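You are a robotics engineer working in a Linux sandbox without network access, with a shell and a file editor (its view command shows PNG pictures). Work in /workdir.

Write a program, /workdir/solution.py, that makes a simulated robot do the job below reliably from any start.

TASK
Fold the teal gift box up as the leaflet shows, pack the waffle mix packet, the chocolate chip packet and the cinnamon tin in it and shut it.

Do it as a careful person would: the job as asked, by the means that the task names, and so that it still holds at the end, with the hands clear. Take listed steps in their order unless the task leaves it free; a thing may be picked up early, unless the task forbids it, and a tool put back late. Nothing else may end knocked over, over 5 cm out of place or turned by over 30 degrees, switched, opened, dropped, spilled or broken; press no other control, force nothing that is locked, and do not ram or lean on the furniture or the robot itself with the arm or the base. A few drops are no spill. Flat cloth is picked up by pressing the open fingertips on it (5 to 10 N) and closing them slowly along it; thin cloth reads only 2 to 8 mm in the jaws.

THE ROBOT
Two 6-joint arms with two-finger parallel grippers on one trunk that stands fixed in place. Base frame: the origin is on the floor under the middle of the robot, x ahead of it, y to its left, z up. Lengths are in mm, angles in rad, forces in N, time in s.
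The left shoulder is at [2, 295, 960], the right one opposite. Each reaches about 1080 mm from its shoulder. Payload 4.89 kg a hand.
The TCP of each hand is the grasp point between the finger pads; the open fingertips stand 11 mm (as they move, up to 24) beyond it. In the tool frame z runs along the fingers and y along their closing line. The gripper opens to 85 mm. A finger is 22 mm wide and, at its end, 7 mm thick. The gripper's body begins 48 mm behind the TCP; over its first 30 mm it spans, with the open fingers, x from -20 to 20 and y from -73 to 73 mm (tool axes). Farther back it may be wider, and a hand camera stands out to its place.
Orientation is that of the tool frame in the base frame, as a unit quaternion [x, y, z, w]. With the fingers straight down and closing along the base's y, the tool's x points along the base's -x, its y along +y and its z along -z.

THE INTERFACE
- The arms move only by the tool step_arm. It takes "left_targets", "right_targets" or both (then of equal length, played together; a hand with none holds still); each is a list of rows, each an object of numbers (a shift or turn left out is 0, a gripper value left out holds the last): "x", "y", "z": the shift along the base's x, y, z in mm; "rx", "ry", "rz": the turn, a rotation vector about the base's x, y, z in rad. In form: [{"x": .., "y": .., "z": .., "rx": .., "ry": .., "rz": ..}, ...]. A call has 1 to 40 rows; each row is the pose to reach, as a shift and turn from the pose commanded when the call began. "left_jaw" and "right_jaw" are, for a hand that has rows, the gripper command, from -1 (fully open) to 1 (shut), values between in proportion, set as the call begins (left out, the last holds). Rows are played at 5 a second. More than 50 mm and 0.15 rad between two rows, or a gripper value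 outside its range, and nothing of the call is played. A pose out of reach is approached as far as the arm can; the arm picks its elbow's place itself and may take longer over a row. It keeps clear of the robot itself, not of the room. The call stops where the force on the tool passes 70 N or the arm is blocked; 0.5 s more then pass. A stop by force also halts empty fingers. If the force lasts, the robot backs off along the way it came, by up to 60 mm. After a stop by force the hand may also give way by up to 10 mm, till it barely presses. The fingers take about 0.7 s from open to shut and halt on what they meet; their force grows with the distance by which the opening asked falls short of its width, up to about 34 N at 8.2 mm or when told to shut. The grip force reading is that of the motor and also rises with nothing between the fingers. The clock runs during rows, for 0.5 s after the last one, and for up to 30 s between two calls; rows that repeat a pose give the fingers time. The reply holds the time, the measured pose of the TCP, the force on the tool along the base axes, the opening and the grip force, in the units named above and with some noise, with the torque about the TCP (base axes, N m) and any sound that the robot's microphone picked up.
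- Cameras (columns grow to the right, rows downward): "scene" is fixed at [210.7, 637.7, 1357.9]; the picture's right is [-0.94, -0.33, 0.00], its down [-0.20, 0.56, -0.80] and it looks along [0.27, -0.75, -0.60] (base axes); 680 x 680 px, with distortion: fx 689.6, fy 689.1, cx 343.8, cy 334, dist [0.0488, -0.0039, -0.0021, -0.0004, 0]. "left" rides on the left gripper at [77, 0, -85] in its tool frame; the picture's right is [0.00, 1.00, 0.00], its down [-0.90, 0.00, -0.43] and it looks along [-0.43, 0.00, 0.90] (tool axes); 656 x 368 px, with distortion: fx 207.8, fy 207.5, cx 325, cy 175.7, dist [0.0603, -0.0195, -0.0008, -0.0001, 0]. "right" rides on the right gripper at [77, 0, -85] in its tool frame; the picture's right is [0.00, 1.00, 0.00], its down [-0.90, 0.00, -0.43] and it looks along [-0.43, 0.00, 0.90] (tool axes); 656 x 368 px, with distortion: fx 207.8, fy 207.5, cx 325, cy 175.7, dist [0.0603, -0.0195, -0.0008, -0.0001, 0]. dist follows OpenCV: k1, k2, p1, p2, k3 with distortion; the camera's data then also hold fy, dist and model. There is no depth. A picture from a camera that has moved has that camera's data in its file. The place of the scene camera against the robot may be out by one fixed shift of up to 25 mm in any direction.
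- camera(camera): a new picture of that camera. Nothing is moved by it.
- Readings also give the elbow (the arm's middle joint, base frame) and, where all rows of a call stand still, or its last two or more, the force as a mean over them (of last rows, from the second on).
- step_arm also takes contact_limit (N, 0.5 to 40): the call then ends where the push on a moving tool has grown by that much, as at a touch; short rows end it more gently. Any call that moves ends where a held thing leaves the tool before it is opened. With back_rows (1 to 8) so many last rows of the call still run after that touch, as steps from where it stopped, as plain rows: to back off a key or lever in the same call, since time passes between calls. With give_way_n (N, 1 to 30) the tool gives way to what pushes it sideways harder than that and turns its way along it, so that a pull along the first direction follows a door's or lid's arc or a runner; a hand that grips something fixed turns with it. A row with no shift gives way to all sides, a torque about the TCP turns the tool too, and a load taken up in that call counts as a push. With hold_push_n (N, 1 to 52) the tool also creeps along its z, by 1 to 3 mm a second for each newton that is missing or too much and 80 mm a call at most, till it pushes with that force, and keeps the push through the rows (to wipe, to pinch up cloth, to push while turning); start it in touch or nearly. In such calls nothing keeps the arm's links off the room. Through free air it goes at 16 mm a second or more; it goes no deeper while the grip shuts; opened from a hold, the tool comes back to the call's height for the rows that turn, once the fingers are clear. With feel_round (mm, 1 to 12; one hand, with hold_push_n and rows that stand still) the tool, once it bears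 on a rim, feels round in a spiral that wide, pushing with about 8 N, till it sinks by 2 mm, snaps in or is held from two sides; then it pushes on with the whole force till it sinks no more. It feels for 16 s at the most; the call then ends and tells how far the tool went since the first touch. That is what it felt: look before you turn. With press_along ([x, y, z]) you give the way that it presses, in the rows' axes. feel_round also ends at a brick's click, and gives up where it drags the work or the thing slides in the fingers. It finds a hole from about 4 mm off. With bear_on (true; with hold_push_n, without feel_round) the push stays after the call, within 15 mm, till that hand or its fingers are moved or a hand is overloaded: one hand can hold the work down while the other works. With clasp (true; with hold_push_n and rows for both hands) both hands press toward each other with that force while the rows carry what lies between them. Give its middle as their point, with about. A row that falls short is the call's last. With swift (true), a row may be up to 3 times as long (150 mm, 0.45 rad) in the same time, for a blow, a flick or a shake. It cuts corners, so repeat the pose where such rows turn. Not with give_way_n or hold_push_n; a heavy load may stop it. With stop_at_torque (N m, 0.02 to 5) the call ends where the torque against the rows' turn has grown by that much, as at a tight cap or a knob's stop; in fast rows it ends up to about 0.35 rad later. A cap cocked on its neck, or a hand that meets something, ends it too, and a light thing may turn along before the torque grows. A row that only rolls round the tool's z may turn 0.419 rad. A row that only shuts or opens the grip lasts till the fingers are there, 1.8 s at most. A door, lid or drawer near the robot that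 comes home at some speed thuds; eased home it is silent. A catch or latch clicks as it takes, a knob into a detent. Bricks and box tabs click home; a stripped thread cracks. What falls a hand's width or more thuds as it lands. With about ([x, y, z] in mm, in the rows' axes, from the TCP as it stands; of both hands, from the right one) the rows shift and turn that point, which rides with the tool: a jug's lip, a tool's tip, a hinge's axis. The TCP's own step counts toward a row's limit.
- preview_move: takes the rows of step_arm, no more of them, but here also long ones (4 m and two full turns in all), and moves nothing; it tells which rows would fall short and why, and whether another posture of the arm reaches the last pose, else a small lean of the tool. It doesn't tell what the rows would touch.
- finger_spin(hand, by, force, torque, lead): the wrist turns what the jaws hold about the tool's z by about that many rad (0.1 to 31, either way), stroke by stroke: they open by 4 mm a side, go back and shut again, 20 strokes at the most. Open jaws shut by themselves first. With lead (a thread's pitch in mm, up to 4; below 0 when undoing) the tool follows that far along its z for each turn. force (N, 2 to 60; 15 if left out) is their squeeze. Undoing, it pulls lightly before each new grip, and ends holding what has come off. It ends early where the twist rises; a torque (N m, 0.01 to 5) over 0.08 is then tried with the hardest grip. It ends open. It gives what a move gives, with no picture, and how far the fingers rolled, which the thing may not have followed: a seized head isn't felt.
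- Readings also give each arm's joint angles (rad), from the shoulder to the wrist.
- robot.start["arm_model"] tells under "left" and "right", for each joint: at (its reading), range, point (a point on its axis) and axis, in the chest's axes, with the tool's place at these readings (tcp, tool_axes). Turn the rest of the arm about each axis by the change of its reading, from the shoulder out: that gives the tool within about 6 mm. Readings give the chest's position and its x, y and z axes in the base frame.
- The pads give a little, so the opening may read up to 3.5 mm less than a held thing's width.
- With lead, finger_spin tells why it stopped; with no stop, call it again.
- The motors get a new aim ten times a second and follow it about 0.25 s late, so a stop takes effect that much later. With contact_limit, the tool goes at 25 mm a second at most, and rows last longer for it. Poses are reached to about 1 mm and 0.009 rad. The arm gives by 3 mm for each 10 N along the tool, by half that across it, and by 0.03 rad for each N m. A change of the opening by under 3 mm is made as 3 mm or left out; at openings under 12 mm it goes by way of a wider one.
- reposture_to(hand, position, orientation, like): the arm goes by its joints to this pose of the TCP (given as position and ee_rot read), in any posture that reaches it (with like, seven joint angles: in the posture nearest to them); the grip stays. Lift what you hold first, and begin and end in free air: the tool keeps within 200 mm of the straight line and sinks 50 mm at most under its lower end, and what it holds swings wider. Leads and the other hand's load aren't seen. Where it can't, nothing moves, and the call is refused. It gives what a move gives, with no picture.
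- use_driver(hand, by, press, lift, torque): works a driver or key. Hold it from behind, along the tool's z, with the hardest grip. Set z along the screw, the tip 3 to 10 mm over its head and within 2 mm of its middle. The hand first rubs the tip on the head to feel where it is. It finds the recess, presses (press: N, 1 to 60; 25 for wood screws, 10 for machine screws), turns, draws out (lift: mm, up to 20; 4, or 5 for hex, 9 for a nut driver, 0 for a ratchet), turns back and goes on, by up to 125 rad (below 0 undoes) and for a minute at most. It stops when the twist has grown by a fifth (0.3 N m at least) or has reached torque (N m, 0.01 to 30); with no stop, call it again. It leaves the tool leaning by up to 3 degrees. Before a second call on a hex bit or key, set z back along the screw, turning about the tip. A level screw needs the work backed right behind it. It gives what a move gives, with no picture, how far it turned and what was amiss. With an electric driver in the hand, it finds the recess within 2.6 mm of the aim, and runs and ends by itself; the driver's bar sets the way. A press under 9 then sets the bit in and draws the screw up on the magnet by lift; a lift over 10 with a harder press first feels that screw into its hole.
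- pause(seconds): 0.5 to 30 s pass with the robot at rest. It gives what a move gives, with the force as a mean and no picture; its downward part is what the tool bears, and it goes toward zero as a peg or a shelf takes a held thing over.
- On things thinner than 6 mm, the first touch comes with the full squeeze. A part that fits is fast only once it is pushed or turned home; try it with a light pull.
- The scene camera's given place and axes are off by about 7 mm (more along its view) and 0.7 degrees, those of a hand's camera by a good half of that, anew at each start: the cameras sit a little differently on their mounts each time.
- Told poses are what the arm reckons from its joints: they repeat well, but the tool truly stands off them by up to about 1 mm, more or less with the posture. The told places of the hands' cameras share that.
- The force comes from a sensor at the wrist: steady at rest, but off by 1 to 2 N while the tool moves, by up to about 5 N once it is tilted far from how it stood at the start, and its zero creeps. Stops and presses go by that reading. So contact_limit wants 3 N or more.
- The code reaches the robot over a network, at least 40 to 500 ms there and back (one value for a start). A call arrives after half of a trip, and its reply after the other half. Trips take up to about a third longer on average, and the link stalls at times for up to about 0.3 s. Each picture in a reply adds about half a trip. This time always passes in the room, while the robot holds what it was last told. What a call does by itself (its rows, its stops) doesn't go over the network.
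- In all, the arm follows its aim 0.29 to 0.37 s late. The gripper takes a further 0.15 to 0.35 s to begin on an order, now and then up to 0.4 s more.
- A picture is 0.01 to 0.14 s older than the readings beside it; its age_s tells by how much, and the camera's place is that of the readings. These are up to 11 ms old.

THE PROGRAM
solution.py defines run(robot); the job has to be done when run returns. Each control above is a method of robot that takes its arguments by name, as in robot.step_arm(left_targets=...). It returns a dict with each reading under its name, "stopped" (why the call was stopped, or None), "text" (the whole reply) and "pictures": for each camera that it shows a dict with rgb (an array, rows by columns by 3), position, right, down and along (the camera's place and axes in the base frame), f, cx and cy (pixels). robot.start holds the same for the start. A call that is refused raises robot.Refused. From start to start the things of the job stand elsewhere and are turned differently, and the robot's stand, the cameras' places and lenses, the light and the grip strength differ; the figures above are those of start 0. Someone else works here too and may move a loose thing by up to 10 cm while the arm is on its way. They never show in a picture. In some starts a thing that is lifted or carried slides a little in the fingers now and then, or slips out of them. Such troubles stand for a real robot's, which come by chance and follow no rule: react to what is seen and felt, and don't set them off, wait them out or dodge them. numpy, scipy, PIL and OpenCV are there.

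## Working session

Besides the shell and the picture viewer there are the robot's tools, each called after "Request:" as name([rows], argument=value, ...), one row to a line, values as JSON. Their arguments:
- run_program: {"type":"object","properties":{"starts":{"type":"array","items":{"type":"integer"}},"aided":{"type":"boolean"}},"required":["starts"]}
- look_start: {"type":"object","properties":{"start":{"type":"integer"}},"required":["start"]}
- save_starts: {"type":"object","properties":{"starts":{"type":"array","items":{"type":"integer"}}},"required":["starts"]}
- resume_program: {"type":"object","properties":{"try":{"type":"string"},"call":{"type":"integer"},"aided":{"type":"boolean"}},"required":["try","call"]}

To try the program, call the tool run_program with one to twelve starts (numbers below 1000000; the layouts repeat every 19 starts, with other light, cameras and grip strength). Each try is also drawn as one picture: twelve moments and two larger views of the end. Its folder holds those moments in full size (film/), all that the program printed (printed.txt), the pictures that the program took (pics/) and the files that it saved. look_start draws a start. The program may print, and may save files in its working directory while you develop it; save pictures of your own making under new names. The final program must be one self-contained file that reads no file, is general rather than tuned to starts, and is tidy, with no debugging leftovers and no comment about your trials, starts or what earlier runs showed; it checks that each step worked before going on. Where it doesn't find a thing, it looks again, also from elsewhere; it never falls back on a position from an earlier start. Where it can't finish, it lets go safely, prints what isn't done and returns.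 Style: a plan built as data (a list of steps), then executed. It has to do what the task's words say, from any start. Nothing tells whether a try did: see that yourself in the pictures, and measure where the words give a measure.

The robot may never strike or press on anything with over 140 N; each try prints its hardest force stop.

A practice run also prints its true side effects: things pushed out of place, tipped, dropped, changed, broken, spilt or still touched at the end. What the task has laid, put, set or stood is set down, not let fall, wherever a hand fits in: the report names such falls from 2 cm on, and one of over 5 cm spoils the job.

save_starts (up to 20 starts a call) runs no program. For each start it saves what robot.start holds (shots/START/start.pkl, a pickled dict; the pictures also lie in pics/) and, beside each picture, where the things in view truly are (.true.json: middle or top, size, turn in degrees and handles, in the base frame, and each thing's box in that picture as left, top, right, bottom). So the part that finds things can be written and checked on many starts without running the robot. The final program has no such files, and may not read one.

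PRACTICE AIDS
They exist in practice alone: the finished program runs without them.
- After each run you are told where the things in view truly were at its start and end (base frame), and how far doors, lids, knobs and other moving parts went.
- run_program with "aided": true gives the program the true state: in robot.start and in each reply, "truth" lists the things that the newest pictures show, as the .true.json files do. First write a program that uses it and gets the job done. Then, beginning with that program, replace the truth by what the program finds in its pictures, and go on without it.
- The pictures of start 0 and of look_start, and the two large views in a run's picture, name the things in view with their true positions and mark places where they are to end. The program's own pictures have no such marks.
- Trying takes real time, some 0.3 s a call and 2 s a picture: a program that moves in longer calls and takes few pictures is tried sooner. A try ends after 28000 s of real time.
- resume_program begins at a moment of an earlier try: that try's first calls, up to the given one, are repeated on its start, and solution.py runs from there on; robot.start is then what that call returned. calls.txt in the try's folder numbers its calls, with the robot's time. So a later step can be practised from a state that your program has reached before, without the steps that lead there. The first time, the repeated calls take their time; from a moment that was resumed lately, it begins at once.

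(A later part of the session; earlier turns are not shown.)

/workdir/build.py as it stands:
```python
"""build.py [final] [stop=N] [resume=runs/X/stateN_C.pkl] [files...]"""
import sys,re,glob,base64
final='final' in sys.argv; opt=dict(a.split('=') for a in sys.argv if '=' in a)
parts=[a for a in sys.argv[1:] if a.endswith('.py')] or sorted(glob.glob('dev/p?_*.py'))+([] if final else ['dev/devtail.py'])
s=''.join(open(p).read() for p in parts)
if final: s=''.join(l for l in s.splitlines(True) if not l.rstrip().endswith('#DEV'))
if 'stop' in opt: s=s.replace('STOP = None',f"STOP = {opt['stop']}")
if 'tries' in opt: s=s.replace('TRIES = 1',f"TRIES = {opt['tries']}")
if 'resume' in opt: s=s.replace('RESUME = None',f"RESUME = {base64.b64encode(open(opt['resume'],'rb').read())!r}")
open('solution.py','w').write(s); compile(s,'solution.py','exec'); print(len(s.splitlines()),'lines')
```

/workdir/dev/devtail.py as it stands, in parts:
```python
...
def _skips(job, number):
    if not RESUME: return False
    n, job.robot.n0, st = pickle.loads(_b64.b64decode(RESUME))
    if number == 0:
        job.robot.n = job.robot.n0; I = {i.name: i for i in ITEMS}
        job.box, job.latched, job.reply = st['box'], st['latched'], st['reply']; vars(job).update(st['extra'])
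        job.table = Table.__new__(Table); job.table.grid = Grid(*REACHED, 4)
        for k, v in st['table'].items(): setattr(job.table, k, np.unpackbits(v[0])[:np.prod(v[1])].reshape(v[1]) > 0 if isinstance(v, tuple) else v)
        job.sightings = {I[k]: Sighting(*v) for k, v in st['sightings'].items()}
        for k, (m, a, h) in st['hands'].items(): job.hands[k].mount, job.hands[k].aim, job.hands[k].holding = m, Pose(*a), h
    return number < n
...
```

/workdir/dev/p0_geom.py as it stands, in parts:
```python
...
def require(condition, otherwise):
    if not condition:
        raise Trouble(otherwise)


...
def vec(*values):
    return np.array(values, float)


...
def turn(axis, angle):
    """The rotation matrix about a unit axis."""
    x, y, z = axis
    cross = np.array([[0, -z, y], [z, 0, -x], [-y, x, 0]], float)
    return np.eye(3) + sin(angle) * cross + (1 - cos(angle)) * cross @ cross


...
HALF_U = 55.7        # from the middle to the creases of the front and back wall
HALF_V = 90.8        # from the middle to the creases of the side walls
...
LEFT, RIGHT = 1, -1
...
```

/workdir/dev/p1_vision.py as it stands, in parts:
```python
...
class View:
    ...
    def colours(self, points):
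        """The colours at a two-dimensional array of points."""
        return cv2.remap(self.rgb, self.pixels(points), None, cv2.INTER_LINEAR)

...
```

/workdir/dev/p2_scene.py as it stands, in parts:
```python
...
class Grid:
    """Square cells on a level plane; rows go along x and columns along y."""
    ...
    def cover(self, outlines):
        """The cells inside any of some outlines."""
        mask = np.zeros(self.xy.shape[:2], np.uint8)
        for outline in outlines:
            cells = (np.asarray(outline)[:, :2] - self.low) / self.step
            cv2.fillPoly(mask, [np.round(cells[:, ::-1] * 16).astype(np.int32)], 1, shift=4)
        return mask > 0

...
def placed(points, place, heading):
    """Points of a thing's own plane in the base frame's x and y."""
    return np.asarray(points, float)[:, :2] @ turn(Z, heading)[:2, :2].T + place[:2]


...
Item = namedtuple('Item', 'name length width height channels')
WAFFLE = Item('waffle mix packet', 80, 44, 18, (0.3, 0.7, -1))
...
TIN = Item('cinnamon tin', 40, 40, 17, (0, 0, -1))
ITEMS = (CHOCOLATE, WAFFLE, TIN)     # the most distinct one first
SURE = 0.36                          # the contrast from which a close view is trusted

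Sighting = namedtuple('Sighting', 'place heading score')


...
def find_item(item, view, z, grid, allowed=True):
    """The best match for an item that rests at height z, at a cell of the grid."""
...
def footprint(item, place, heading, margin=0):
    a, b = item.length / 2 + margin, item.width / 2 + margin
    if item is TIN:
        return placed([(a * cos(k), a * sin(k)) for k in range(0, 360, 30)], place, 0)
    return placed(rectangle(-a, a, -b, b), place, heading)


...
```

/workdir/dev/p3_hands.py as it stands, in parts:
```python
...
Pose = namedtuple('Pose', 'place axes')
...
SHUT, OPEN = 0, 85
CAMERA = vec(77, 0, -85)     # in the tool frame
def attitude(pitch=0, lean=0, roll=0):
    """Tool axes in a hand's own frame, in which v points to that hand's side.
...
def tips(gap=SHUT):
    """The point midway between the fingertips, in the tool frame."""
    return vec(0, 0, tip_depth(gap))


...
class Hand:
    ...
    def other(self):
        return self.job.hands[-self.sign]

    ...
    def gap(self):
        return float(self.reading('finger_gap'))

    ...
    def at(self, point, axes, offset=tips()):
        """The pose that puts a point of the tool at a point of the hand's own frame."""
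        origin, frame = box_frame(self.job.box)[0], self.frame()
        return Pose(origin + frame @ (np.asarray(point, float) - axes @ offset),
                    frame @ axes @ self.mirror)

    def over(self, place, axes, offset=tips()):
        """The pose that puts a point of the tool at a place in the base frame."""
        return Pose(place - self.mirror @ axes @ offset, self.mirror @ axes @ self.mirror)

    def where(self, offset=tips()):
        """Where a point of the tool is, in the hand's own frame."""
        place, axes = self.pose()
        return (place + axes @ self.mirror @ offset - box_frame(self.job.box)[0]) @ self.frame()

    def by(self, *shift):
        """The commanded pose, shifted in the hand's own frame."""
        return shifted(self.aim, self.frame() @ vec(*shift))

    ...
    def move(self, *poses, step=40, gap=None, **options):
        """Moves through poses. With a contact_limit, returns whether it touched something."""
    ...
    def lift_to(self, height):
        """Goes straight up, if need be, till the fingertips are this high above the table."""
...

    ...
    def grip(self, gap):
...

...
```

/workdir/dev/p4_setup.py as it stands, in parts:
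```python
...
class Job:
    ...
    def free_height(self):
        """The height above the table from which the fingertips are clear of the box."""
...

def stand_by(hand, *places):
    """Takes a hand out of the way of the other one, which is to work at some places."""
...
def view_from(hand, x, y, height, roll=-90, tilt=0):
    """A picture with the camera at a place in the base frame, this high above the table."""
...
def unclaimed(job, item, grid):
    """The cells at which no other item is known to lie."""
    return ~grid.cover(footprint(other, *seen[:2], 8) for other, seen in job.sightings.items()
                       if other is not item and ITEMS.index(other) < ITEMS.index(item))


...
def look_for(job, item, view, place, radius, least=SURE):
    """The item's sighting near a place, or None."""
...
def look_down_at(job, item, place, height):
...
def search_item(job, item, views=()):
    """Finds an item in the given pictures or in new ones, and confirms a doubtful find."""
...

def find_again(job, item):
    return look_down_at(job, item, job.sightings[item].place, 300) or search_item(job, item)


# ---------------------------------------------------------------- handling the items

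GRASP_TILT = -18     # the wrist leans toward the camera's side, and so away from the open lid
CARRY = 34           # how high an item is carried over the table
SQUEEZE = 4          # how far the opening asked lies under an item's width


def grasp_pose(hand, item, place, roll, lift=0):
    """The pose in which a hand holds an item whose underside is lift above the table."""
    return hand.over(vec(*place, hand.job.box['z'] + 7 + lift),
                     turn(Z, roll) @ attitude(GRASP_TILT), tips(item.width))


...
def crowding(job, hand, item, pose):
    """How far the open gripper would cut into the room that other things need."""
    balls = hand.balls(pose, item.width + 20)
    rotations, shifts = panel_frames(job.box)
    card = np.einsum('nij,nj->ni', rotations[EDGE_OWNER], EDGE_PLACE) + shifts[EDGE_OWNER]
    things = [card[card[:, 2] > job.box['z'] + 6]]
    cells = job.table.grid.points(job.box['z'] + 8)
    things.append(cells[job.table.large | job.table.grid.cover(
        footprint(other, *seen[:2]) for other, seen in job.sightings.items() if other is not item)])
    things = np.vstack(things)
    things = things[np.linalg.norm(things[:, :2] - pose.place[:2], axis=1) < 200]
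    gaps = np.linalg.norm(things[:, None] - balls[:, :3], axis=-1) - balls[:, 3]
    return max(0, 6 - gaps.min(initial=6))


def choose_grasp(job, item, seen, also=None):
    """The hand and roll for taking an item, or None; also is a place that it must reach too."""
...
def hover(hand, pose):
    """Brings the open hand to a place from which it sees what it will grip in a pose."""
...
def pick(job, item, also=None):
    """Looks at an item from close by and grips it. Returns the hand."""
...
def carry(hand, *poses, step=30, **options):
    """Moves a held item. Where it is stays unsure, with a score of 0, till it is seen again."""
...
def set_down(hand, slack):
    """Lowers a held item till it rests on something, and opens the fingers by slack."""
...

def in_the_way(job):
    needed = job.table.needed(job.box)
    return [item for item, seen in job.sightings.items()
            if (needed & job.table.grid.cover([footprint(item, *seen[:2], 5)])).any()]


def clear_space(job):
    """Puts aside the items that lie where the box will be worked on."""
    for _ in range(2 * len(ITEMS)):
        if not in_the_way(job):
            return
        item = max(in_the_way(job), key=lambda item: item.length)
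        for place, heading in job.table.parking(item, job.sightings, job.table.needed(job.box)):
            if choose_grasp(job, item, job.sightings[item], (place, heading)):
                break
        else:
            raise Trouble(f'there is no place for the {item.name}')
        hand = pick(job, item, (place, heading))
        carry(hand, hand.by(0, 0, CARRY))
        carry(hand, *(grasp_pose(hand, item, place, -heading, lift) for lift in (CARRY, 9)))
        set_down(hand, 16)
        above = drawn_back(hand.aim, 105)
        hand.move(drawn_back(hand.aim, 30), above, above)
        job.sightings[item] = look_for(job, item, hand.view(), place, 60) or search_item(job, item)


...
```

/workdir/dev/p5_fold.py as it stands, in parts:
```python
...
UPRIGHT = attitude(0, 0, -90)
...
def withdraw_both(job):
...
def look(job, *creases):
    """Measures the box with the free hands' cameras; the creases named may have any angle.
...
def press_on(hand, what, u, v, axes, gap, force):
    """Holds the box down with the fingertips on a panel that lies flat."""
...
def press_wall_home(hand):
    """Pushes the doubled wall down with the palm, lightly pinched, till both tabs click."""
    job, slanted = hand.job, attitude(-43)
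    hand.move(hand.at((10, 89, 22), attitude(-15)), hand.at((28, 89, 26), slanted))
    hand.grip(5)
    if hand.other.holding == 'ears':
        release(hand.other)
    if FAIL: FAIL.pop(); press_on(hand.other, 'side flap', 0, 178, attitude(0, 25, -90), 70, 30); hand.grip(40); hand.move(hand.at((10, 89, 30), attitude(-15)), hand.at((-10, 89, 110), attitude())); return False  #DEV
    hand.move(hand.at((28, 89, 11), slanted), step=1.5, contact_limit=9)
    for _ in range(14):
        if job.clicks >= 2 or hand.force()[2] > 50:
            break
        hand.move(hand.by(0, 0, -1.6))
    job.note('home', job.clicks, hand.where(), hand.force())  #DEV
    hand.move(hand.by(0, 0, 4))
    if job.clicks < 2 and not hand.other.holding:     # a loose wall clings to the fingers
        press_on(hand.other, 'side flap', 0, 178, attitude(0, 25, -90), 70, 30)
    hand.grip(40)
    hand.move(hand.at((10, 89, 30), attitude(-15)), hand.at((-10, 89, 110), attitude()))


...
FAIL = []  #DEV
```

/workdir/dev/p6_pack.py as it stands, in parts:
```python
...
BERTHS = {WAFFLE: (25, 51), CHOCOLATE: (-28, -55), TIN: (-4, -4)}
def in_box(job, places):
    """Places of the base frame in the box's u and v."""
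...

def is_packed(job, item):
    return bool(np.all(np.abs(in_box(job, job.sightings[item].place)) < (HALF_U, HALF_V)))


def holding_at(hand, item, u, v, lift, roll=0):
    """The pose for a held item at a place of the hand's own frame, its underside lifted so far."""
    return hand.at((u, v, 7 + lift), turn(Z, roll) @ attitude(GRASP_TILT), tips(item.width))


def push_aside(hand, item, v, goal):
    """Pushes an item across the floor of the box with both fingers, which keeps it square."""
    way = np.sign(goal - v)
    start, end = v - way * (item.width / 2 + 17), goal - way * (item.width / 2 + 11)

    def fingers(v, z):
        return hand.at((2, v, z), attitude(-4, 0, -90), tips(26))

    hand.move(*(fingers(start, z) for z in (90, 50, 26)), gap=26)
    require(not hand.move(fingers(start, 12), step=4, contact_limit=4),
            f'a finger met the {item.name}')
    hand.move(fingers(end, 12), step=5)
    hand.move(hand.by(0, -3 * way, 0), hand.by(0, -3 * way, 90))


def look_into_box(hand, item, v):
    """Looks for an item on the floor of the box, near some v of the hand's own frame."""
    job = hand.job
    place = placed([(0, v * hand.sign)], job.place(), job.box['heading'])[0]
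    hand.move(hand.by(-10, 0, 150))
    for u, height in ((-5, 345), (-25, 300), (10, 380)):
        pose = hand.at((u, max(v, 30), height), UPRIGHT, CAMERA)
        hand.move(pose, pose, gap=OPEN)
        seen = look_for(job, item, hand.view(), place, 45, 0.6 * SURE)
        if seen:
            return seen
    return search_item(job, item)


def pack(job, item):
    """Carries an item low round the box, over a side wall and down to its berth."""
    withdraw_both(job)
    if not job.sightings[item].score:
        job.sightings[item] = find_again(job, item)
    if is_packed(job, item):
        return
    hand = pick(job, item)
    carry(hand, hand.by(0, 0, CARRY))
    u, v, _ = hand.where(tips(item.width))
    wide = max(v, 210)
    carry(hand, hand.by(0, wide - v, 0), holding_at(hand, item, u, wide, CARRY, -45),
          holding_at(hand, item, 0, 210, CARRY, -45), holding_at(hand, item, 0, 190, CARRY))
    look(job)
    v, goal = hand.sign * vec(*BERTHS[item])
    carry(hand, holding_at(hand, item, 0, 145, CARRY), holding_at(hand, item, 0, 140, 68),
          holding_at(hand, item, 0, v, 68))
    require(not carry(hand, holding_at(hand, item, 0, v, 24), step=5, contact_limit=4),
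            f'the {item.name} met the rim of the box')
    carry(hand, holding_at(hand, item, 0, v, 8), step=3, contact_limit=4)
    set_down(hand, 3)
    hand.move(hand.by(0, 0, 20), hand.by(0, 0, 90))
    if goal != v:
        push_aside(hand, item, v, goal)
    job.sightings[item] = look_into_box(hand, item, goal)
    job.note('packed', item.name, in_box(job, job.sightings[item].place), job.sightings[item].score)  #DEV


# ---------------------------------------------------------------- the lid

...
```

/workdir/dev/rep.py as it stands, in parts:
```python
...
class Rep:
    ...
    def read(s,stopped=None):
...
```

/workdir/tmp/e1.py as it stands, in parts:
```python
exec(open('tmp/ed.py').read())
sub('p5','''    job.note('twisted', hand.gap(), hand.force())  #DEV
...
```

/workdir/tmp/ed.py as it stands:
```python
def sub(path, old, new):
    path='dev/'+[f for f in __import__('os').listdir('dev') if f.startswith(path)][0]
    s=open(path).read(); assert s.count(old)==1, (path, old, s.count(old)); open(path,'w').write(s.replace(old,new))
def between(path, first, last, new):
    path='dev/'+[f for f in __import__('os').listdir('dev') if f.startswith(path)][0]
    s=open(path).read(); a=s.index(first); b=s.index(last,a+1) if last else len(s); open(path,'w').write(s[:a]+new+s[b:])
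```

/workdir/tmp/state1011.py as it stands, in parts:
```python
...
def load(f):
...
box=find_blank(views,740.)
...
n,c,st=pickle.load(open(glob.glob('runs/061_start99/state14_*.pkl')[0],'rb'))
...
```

View /workdir/tmp/a.png

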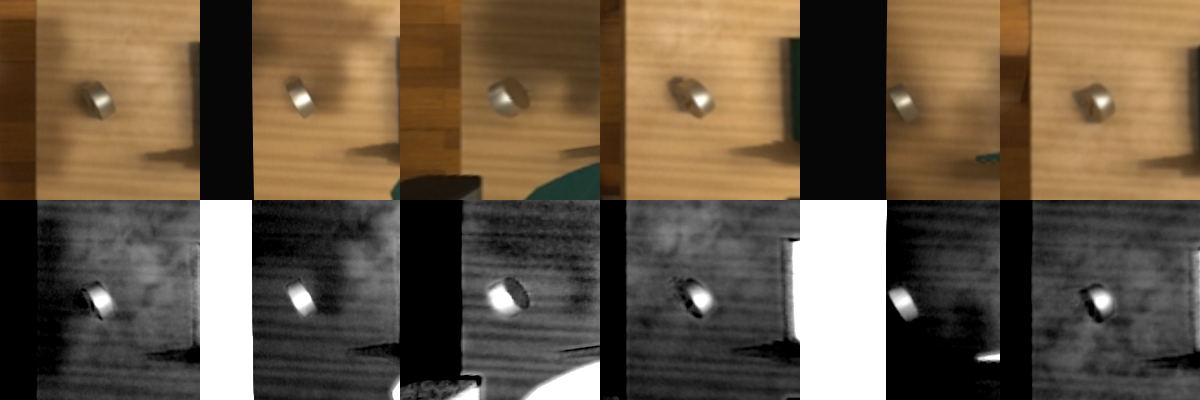

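```bash
cd /workdir && mkdir -p tmp/dev_1642 && cp dev/p?_*.py dev/devtail.py tmp/dev_1642/ && python3 - <<'E'
exec(open('tmp/ed.py').read())
sub('p2',"""SURE = 0.36  ""","""SURE = 0.36  """)
sub('p2',"""
Sighting = namedtuple(""","""
# The tin when it stands on its edge: its bare side is the label, and the wood round it the rim.
STANDING_TIN = Item(TIN.name, 46, 26, 34, (1.5, 0, -1.5))

Sighting = namedtuple(""")
sub('p4',"""    return ~grid.cover(footprint(other, *seen[:2], 8) for other, seen in job.sightings.items()
                       if other is not item and ITEMS.index(other) < ITEMS.index(item))
""","""    more_distinct = ITEMS[:[other.name for other in ITEMS].index(item.name)]
    return ~grid.cover(footprint(other, *seen[:2], 8) for other, seen in job.sightings.items()
                       if other in more_distinct)
""")
between('p4',"def find_again(job, item):","# ---------------------------------------------------------------- handling the items",'''def find_again(job, item):
    """Finds an item that has been moved, or has slipped out of the fingers."""
    place = job.sightings[item].place
    seen = look_down_at(job, item, place, 300)
    if not seen and job.latched and is_within_walls(job, place):
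        stand_by(job.hands[RIGHT])
        seen = look_into_box(job.hands[LEFT], item, in_box(job, place)[1])
    try:
        return seen or search_item(job, item)
    except Trouble:
        if item is not TIN:
            raise
    return lay_tin_flat(job)


''')
sub('p4',"""        footprint(other, *seen[:2]) for other, seen in job.sightings.items() if other is not item)])
""","""        footprint(other, *seen[:2]) for other, seen in job.sightings.items()
        if other.name != item.name)])
""")
sub('p4',"def in_the_way(job):",'''def lettering(job, place, facing):
    """How unevenly shaded that face of the standing tin is which looks in a direction."""
    hand = job.hands[LEFT if facing[1] > 0 else RIGHT]
    x, y = place + 170 * facing[:2]
    stand_by(hand.other, (x, y))
    view = view_from(hand, np.clip(x, 330, 760), y, job.free_height() + 110)
    across, up = np.mgrid[-10:11, -10:11][..., None]
    middle = vec(*place, job.box['z'] + TIN.width / 2) + TIN.height / 2 * facing
    shades = np.log(view.colours(middle + across * np.cross(facing, Z) + up * Z)[..., 1] + 12)
    job.note('lettering', facing, 100 * np.abs(shades - cv2.blur(shades, (9, 9))).mean(), 100 * shades.std())  #DEV
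    return np.abs(shades - cv2.blur(shades, (9, 9))).mean()


def lay_tin_flat(job):
    """Tips the tin over from its edge with an open finger, so that its label is up."""
    seen = search_item(job, STANDING_TIN)
    seen = look_down_at(job, STANDING_TIN, seen.place, 240) or seen
    axis = turn(Z, seen.heading) @ Y
    label = max(axis, -axis, key=lambda facing: lettering(job, seen.place, facing))[:2]
    landing = seen.place - 30 * label
    grasp = choose_grasp(job, STANDING_TIN, Sighting(landing, *seen[1:]))
    require(grasp and np.all(landing > vec(job.table.near, job.table.right) + 20),
            'there is no room to lay the tin flat')
    hand, roll = grasp
    start, end = (hand.over(vec(*seen.place - shift * label, job.box['z'] + 32),
                            turn(Z, roll) @ attitude(GRASP_TILT), tips(OPEN)) for shift in (20, 54))
    hover(hand, start)
    hand.move(start, end, step=4, contact_limit=4)
    hand.lift_to(job.free_height())
    return look_down_at(job, TIN, landing, 300) or search_item(job, TIN)


def in_the_way(job):''')
sub('p4',"""        job.sightings[item] = look_for(job, item, hand.view(), place, 60) or search_item(job, item)
""","""        job.sightings[item] = look_for(job, item, hand.view(), place, 60) or find_again(job, item)
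""")
between('p6',"def is_packed(job, item):","def holding_at(",'''def is_within_walls(job, place):
    return bool(np.all(np.abs(in_box(job, place)) < (HALF_U, HALF_V)))


def is_packed(job, item):
    return job.sightings[item].score > 0 and is_within_walls(job, job.sightings[item].place)


def berth(hand, item):
    """An item's berth in a hand's own frame; the sides swap if the first item lies on the right."""
    job = hand.job
    swapped = is_packed(job, WAFFLE) and in_box(job, job.sightings[WAFFLE].place)[1] < 0
    return hand.sign * (-1 if swapped else 1) * vec(*BERTHS[item])


''')
sub('p6','''def push_aside(hand, item, v, goal):
    """Pushes an item across the floor of the box with both fingers, which keeps it square."""
    way = np.sign(goal - v)
    start, end = v - way * (item.width / 2 + 17), goal - way * (item.width / 2 + 11)

    def fingers(v, z):
        return hand.at((2, v, z), attitude(-4, 0, -90), tips(26))

''','''def push_aside(hand, item, v, goal, askew=0):
    """Pushes an item across the floor of the box with both fingers, which sets it square."""
    way = np.sign(goal)
    breadth = footprint(item, vec(0, 0), askew)[:, 1].max()
    start, end = v - way * (breadth + 17), goal - way * (item.width / 2 + 11)
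    if item is TIN or way * (goal - v) < 5 or abs(start) > 68:
        return

    def fingers(v, z):
        return hand.at((2, v, z), attitude(-4, 0, -90), tips(26))

    if hand.where()[2] > 150:
        hand.move(fingers(start, hand.job.free_height()))
''')
between('p6',"def look_into_box(","# ---------------------------------------------------------------- the lid",'''def look_into_box(hand, item, v):
    """The sighting of an item on the floor of the box near some v of the own frame, or None."""
    job = hand.job
    place = placed([(0, v * hand.sign)], job.place(), job.box['heading'])[0]
    hand.move(hand.by(-10, 0, max(job.free_height() - hand.where()[2], 0)))
    for u, height in ((-5, 345), (-25, 300), (10, 380)):
        pose = hand.at((u, max(v, 30), height), UPRIGHT, CAMERA)
        hand.move(pose, pose, gap=OPEN)
        seen = look_for(job, item, hand.view(), place, 45, 0.6 * SURE)
        if seen:
            return seen
    return None


def put_in(hand, item):
    """Carries a held item low round the box, over a side wall and down to the floor."""
    carry(hand, hand.by(0, 0, CARRY))
    u, v, _ = hand.where(tips(item.width))
    wide = max(v, 210)
    carry(hand, hand.by(0, wide - v, 0), holding_at(hand, item, u, wide, CARRY, -45),
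          holding_at(hand, item, 0, 210, CARRY, -45), holding_at(hand, item, 0, 190, CARRY))
    look(hand.job)
    v = berth(hand, item)[0]
    if FAIL: carry(hand, holding_at(hand, item, 0, 145, CARRY), holding_at(hand, item, 0, 140, 68), holding_at(hand, item, 0, FAIL[-1][0], 68), holding_at(hand, item, 0, FAIL[-1][0], 68, FAIL.pop()[1])); hand.grip(item.width + 8); hand.grip(item.width - SQUEEZE)  #DEV
    carry(hand, holding_at(hand, item, 0, 145, CARRY), holding_at(hand, item, 0, 140, 68),
          holding_at(hand, item, 0, v, 68)) if hand.gap() > item.width - 2.5 else carry(hand, hand.aim)  #DEV
    require(not carry(hand, holding_at(hand, item, 0, v, 24), step=5, contact_limit=4),
            f'the {item.name} met the rim of the box')
    carry(hand, holding_at(hand, item, 0, v, 8), step=3, contact_limit=4)
    set_down(hand, 3)
    hand.move(hand.by(0, 0, 20), hand.by(0, 0, 90))


def pack(job, item):
    """Puts an item in the box, unless it has slipped in, and moves it to its berth."""
    withdraw_both(job)
    if not job.sightings[item].score:
        job.sightings[item] = find_again(job, item)
    if is_packed(job, item):
        withdraw_both(job)
        hand, seen = job.hands[LEFT], job.sightings[item]
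        v, goal = in_box(job, seen.place)[1], berth(hand, item)[1]
        push_aside(hand, item, v, goal, seen.heading - job.box['heading'])
    else:
        hand = pick(job, item)
        put_in(hand, item)
        v, goal = berth(hand, item)
        push_aside(hand, item, v, goal)
    job.sightings[item] = look_into_box(hand, item, goal) or find_again(job, item)
    job.note('packed', item.name, in_box(job, job.sightings[item].place), job.sightings[item].score)  #DEV


''')
# keep the forced drop on DEV lines only
sub('p6',"""hand.grip(item.width + 8); hand.grip(item.width - SQUEEZE)  #DEV
    carry(hand, holding_at(hand, item, 0, 145, CARRY), holding_at(hand, item, 0, 140, 68),
          holding_at(hand, item, 0, v, 68)) if hand.gap() > item.width - 2.5 else carry(hand, hand.aim)  #DEV
""","""hand.grip(item.width + 8); hand.grip(item.width - SQUEEZE); carry(hand, hand.aim)  #DEV
    carry(hand, holding_at(hand, item, 0, 145, CARRY), holding_at(hand, item, 0, 140, 68),
          holding_at(hand, item, 0, v, 68))
""")
sub('p5',"    if FAIL: FAIL.pop(); press_on(hand.other, 'side flap', 0, 178, attitude(0, 25, -90), 70, 30); hand.grip(40); hand.move(hand.at((10, 89, 30), attitude(-15)), hand.at((-10, 89, 110), attitude())); return False  #DEV\n","")
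sub('devtail',"job.box, job.latched, job.reply = st['box'], st['latched'], st['reply'];","job.box, job.latched, job.reply = st['box'], st['latched'], st['reply'] or job.reply;")
sub('devtail',"= m, Pose(*a), h","= m, Pose(*a) if a else job.hands[k].aim, h")
E
cat >> tmp/state1011.py <<'E'
g=Grid(vec(495,-202)-190,vec(495,-202)+190,2); near=np.linalg.norm(g.xy-(495,-202),axis=-1)<130
for n in('400_right','412_right','403_left','415_right','434_right','410_right','405_left'):
    v=load(d+n+'.json'); print(n,find_item(STANDING_TIN,v,741,g,near), 'elsewhere',round(find_item(STANDING_TIN,v,741,g,(np.linalg.norm(g.xy-(495,-202),axis=-1)>40)&(g.xy[...,1]>-250)).score,2))
E
python3 tmp/state1011.py | tail -7; python3 build.py tries=4 resume=tmp/state14_1011.pkl
```

```text
400_right Sighting(place=array([ 496.5, -200.5]), heading=np.float64(44.5), score=0.2068944275379181) elsewhere 0.05
412_right Sighting(place=array([ 494.5, -200.5]), heading=np.float64(22.5), score=0.24950355291366577) elsewhere 0.07
403_left Sighting(place=array([ 496. , -198.5]), heading=np.float64(58.5), score=0.3191373944282532) elsewhere 0.12
415_right Sighting(place=array([ 495. , -200.5]), heading=np.float64(33.5), score=0.1957671046257019) elsewhere 0.07
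434_right Sighting(place=array([ 494.5, -297.5]), heading=np.float64(97.5), score=0.3564189672470093) elsewhere 0.14
410_right Sighting(place=array([0., 0.]), heading=0, score=-1) elsewhere 0.13
405_left Sighting(place=array([ 494. , -207.5]), heading=np.float64(85.5), score=0.4270264506340027) elsewhere 0.11
2205 lines
```

```bash
cd /workdir && ls -la dev tmp/final_1642.py solution.py && diff -r dev tmp/dev_1642 | head -400
```

```text
-rw-r--r-- 1 agent agent 129991 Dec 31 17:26 solution.py
-rw-r--r-- 1 agent agent  87273 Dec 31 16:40 tmp/final_1642.py

dev:
total 208
drwxr-xr-x 2 agent agent  4096 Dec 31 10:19 .
drwxr-xr-x 9 agent agent  4096 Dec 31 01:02 ..
-rw-r--r-- 1 agent agent  6055 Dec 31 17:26 devtail.py
-rw-r--r-- 1 agent agent  1177 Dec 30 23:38 e.py
-rw-r--r-- 1 agent agent  1346 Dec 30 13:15 e1.py
-rw-r--r-- 1 agent agent  1373 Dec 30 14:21 e2.py
-rw-r--r-- 1 agent agent  1010 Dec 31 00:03 e3.py
-rw-r--r-- 1 agent agent  7708 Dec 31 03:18 p0_geom.py
-rw-r--r-- 1 agent agent 10670 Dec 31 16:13 p1_vision.py
-rw-r--r-- 1 agent agent 14547 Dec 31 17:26 p2_scene.py
-rw-r--r-- 1 agent agent  9352 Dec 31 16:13 p3_hands.py
-rw-r--r-- 1 agent agent 17630 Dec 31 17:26 p4_setup.py
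-rw-r--r-- 1 agent agent 18914 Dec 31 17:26 p5_fold.py
-rw-r--r-- 1 agent agent 10489 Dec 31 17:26 p6_pack.py
-rw-r--r-- 1 agent agent  3835 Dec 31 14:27 p7_plan.py
-rw-r--r-- 1 agent agent   377 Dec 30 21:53 r.py
-rw-r--r-- 1 agent agent 13931 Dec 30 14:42 rep.py
-rw-r--r-- 1 agent agent 13889 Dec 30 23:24 st.py
-rw-r--r-- 1 agent agent 13889 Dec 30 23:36 st_037.py
-rw-r--r-- 1 agent agent  3048 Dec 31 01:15 tv.py
-rw-r--r-- 1 agent agent  1549 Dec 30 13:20 viz.py
-rw-r--r-- 1 agent agent  1538 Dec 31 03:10 x1.py
-rw-r--r-- 1 agent agent  6197 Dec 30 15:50 xlib.py
diff -r dev/devtail.py tmp/dev_1642/devtail.py
67c67
<         job.box, job.latched, job.reply = st['box'], st['latched'], st['reply'] or job.reply; vars(job).update(st['extra'])
---
>         job.box, job.latched, job.reply = st['box'], st['latched'], st['reply']; vars(job).update(st['extra'])
71c71
<         for k, (m, a, h) in st['hands'].items(): job.hands[k].mount, job.hands[k].aim, job.hands[k].holding = m, Pose(*a) if a else job.hands[k].aim, h
---
>         for k, (m, a, h) in st['hands'].items(): job.hands[k].mount, job.hands[k].aim, job.hands[k].holding = m, Pose(*a), h
Only in dev: e.py
Only in dev: e1.py
Only in dev: e2.py
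Only in dev: e3.py
diff -r dev/p2_scene.py tmp/dev_1642/p2_scene.py
81,83d80
< # The tin when it stands on its edge: its bare side is the label, and the wood round it the rim.
< STANDING_TIN = Item(TIN.name, 46, 26, 34, (1.5, 0, -1.5))
< 
diff -r dev/p4_setup.py tmp/dev_1642/p4_setup.py
105d104
<     more_distinct = ITEMS[:[other.name for other in ITEMS].index(item.name)]
107c106
<                        if other in more_distinct)
---
>                        if other is not item and ITEMS.index(other) < ITEMS.index(item))
153,164c152
<     """Finds an item that has been moved, or has slipped out of the fingers."""
<     place = job.sightings[item].place
<     seen = look_down_at(job, item, place, 300)
<     if not seen and job.latched and is_within_walls(job, place):
<         stand_by(job.hands[RIGHT])
<         seen = look_into_box(job.hands[LEFT], item, in_box(job, place)[1])
<     try:
<         return seen or search_item(job, item)
<     except Trouble:
<         if item is not TIN:
<             raise
<     return lay_tin_flat(job)
---
>     return look_down_at(job, item, job.sightings[item].place, 300) or search_item(job, item)
195,196c183
<         footprint(other, *seen[:2]) for other, seen in job.sightings.items()
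<         if other.name != item.name)])
---
>         footprint(other, *seen[:2]) for other, seen in job.sightings.items() if other is not item)])
282,313d268
< def lettering(job, place, facing):
<     """How unevenly shaded that face of the standing tin is which looks in a direction."""
<     hand = job.hands[LEFT if facing[1] > 0 else RIGHT]
<     x, y = place + 170 * facing[:2]
<     stand_by(hand.other, (x, y))
<     view = view_from(hand, np.clip(x, 330, 760), y, job.free_height() + 110)
<     across, up = np.mgrid[-10:11, -10:11][..., None]
<     middle = vec(*place, job.box['z'] + TIN.width / 2) + TIN.height / 2 * facing
<     shades = np.log(view.colours(middle + across * np.cross(facing, Z) + up * Z)[..., 1] + 12)
<     job.note('lettering', facing, 100 * np.abs(shades - cv2.blur(shades, (9, 9))).mean(), 100 * shades.std())  #DEV
<     return np.abs(shades - cv2.blur(shades, (9, 9))).mean()
< 
< 
< def lay_tin_flat(job):
<     """Tips the tin over from its edge with an open finger, so that its label is up."""
<     seen = search_item(job, STANDING_TIN)
<     seen = look_down_at(job, STANDING_TIN, seen.place, 240) or seen
<     axis = turn(Z, seen.heading) @ Y
<     label = max(axis, -axis, key=lambda facing: lettering(job, seen.place, facing))[:2]
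<     landing = seen.place - 30 * label
<     grasp = choose_grasp(job, STANDING_TIN, Sighting(landing, *seen[1:]))
<     require(grasp and np.all(landing > vec(job.table.near, job.table.right) + 20),
<             'there is no room to lay the tin flat')
<     hand, roll = grasp
<     start, end = (hand.over(vec(*seen.place - shift * label, job.box['z'] + 32),
<                             turn(Z, roll) @ attitude(GRASP_TILT), tips(OPEN)) for shift in (20, 54))
<     hover(hand, start)
<     hand.move(start, end, step=4, contact_limit=4)
<     hand.lift_to(job.free_height())
<     return look_down_at(job, TIN, landing, 300) or search_item(job, TIN)
< 
< 
337c292
<         job.sightings[item] = look_for(job, item, hand.view(), place, 60) or find_again(job, item)
---
>         job.sightings[item] = look_for(job, item, hand.view(), place, 60) or search_item(job, item)
diff -r dev/p5_fold.py tmp/dev_1642/p5_fold.py
427a428
>     if FAIL: FAIL.pop(); press_on(hand.other, 'side flap', 0, 178, attitude(0, 25, -90), 70, 30); hand.grip(40); hand.move(hand.at((10, 89, 30), attitude(-15)), hand.at((-10, 89, 110), attitude())); return False  #DEV
diff -r dev/p6_pack.py tmp/dev_1642/p6_pack.py
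15,18d14
< def is_within_walls(job, place):
<     return bool(np.all(np.abs(in_box(job, place)) < (HALF_U, HALF_V)))
< 
< 
20,27c16
<     return job.sightings[item].score > 0 and is_within_walls(job, job.sightings[item].place)
< 
< 
< def berth(hand, item):
<     """An item's berth in a hand's own frame; the sides swap if the first item lies on the right."""
<     job = hand.job
<     swapped = is_packed(job, WAFFLE) and in_box(job, job.sightings[WAFFLE].place)[1] < 0
<     return hand.sign * (-1 if swapped else 1) * vec(*BERTHS[item])
---
>     return bool(np.all(np.abs(in_box(job, job.sightings[item].place)) < (HALF_U, HALF_V)))
35,41c24,27
< def push_aside(hand, item, v, goal, askew=0):
<     """Pushes an item across the floor of the box with both fingers, which sets it square."""
<     way = np.sign(goal)
<     breadth = footprint(item, vec(0, 0), askew)[:, 1].max()
<     start, end = v - way * (breadth + 17), goal - way * (item.width / 2 + 11)
<     if item is TIN or way * (goal - v) < 5 or abs(start) > 68:
<         return
---
> def push_aside(hand, item, v, goal):
>     """Pushes an item across the floor of the box with both fingers, which keeps it square."""
>     way = np.sign(goal - v)
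>     start, end = v - way * (item.width / 2 + 17), goal - way * (item.width / 2 + 11)
46,47d31
<     if hand.where()[2] > 150:
<         hand.move(fingers(start, hand.job.free_height()))
56c40
<     """The sighting of an item on the floor of the box near some v of the own frame, or None."""
---
>     """Looks for an item on the floor of the box, near some v of the hand's own frame."""
59c43
<     hand.move(hand.by(-10, 0, max(job.free_height() - hand.where()[2], 0)))
---
>     hand.move(hand.by(-10, 0, 150))
66c50
<     return None
---
>     return search_item(job, item)
69,70c53,60
< def put_in(hand, item):
<     """Carries a held item low round the box, over a side wall and down to the floor."""
---
> def pack(job, item):
>     """Carries an item low round the box, over a side wall and down to its berth."""
>     withdraw_both(job)
>     if not job.sightings[item].score:
>         job.sightings[item] = find_again(job, item)
>     if is_packed(job, item):
>         return
>     hand = pick(job, item)
76,78c66,67
<     look(hand.job)
<     v = berth(hand, item)[0]
<     if FAIL: carry(hand, holding_at(hand, item, 0, 145, CARRY), holding_at(hand, item, 0, 140, 68), holding_at(hand, item, 0, FAIL[-1][0], 68), holding_at(hand, item, 0, FAIL[-1][0], 68, FAIL.pop()[1])); hand.grip(item.width + 8); hand.grip(item.width - SQUEEZE); carry(hand, hand.aim)  #DEV
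---
>     look(job)
>     v, goal = hand.sign * vec(*BERTHS[item])
86,101c75
< 
< 
< def pack(job, item):
<     """Puts an item in the box, unless it has slipped in, and moves it to its berth."""
<     withdraw_both(job)
<     if not job.sightings[item].score:
<         job.sightings[item] = find_again(job, item)
<     if is_packed(job, item):
<         withdraw_both(job)
<         hand, seen = job.hands[LEFT], job.sightings[item]
<         v, goal = in_box(job, seen.place)[1], berth(hand, item)[1]
<         push_aside(hand, item, v, goal, seen.heading - job.box['heading'])
<     else:
<         hand = pick(job, item)
<         put_in(hand, item)
<         v, goal = berth(hand, item)
---
>     if goal != v:
103c77
<     job.sightings[item] = look_into_box(hand, item, goal) or find_again(job, item)
---
>     job.sightings[item] = look_into_box(hand, item, goal)
Only in dev: r.py
Only in dev: rep.py
Only in dev: st.py
Only in dev: st_037.py
Only in dev: tv.py
Only in dev: viz.py
Only in dev: x1.py
Only in dev: xlib.py
```

```bash
cd /workdir && cat tmp/state1011.py
```

```text
import re; exec(open('dev/tv.py').read())
from PIL import Image
d='runs/067_start1011/pics/'
M={'left':np.zeros(6),'right':np.zeros(6)}
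def load(f):
    j=json.load(open(f)); j['rgb']=np.asarray(Image.open(f.replace('.json','.png')).convert('RGB'))
    return View(j,M[re.findall(r'_(left|right)',f)[0]],ownballs(j))
fs=sorted(glob.glob(d+'*_left.json')+glob.glob(d+'*_right.json'),key=lambda f:int(re.findall(r'/(\d+)_[lr]',f)[-1]))
fs=[f for f in fs if not f.split('/')[-1].startswith('000')]
print([f.split('/')[-1] for f in fs[:11]])
views=[load(f) for f in fs[:10]]
box=find_blank(views,740.)
fit=fit_box(views,box,dict(x=20,y=20,heading=5),(14,10,6,4,3),list(M.values())); print(fit.share,fit.box['x'],fit.box['y'],M)
t=Table(views,fit.box)
n,c,st=pickle.load(open(glob.glob('runs/061_start99/state14_*.pkl')[0],'rb'))
st['table']={k:(np.packbits(v),v.shape) if isinstance(v,np.ndarray) else v for k,v in vars(t).items() if k!='grid'}
st['box'].update(x=485.,y=4.,heading=2.,z=740.)
st['sightings']={WAFFLE.name:(vec(488,56),0,.5),CHOCOLATE.name:(vec(489,-51),1,.5),TIN.name:(vec(484,-203),0,0)}
st['hands']={k:(M[SIDES[k]],None,None) for k in (1,-1)}; st['reply']=None
pickle.dump((14,353,st),open('tmp/state14_1011.pkl','wb')); print(st['extra'],t.near,t.right,t.left)
ims=[]
for n in('400_right','412_right','403_left','415_right','432_right','434_right'):
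    v=load(d+n+'.json'); g=Grid(vec(495,-202)-100,vec(495,-202)+100,1)
    c=np.log(v.colours(g.points(740+34))+6); grey=c[...,2]-c[...,0]; grey-=np.median(grey)
    b=cv2.GaussianBlur(grey,(0,0),4); print(n,g.peak(np.where(tealness(np.exp(c))<.3,b,0)*(np.linalg.norm(g.xy-(495,-202),axis=-1)<40)),np.quantile(b,[.1,.9]).round(2))
    ims.append(np.vstack([np.exp(c).clip(0,255),np.repeat((grey*400+60).clip(0,255)[...,None],3,2)]))
Image.fromarray(np.hstack(ims).astype(np.uint8)).save('tmp/a.png')
g=Grid(vec(495,-202)-190,vec(495,-202)+190,2); near=np.linalg.norm(g.xy-(495,-202),axis=-1)<130
for n in('400_right','412_right','403_left','415_right','434_right','410_right','405_left'):
    v=load(d+n+'.json'); print(n,find_item(STANDING_TIN,v,741,g,near), 'elsewhere',round(find_item(STANDING_TIN,v,741,g,(np.linalg.norm(g.xy-(495,-202),axis=-1)>40)&(g.xy[...,1]>-250)).score,2))
```

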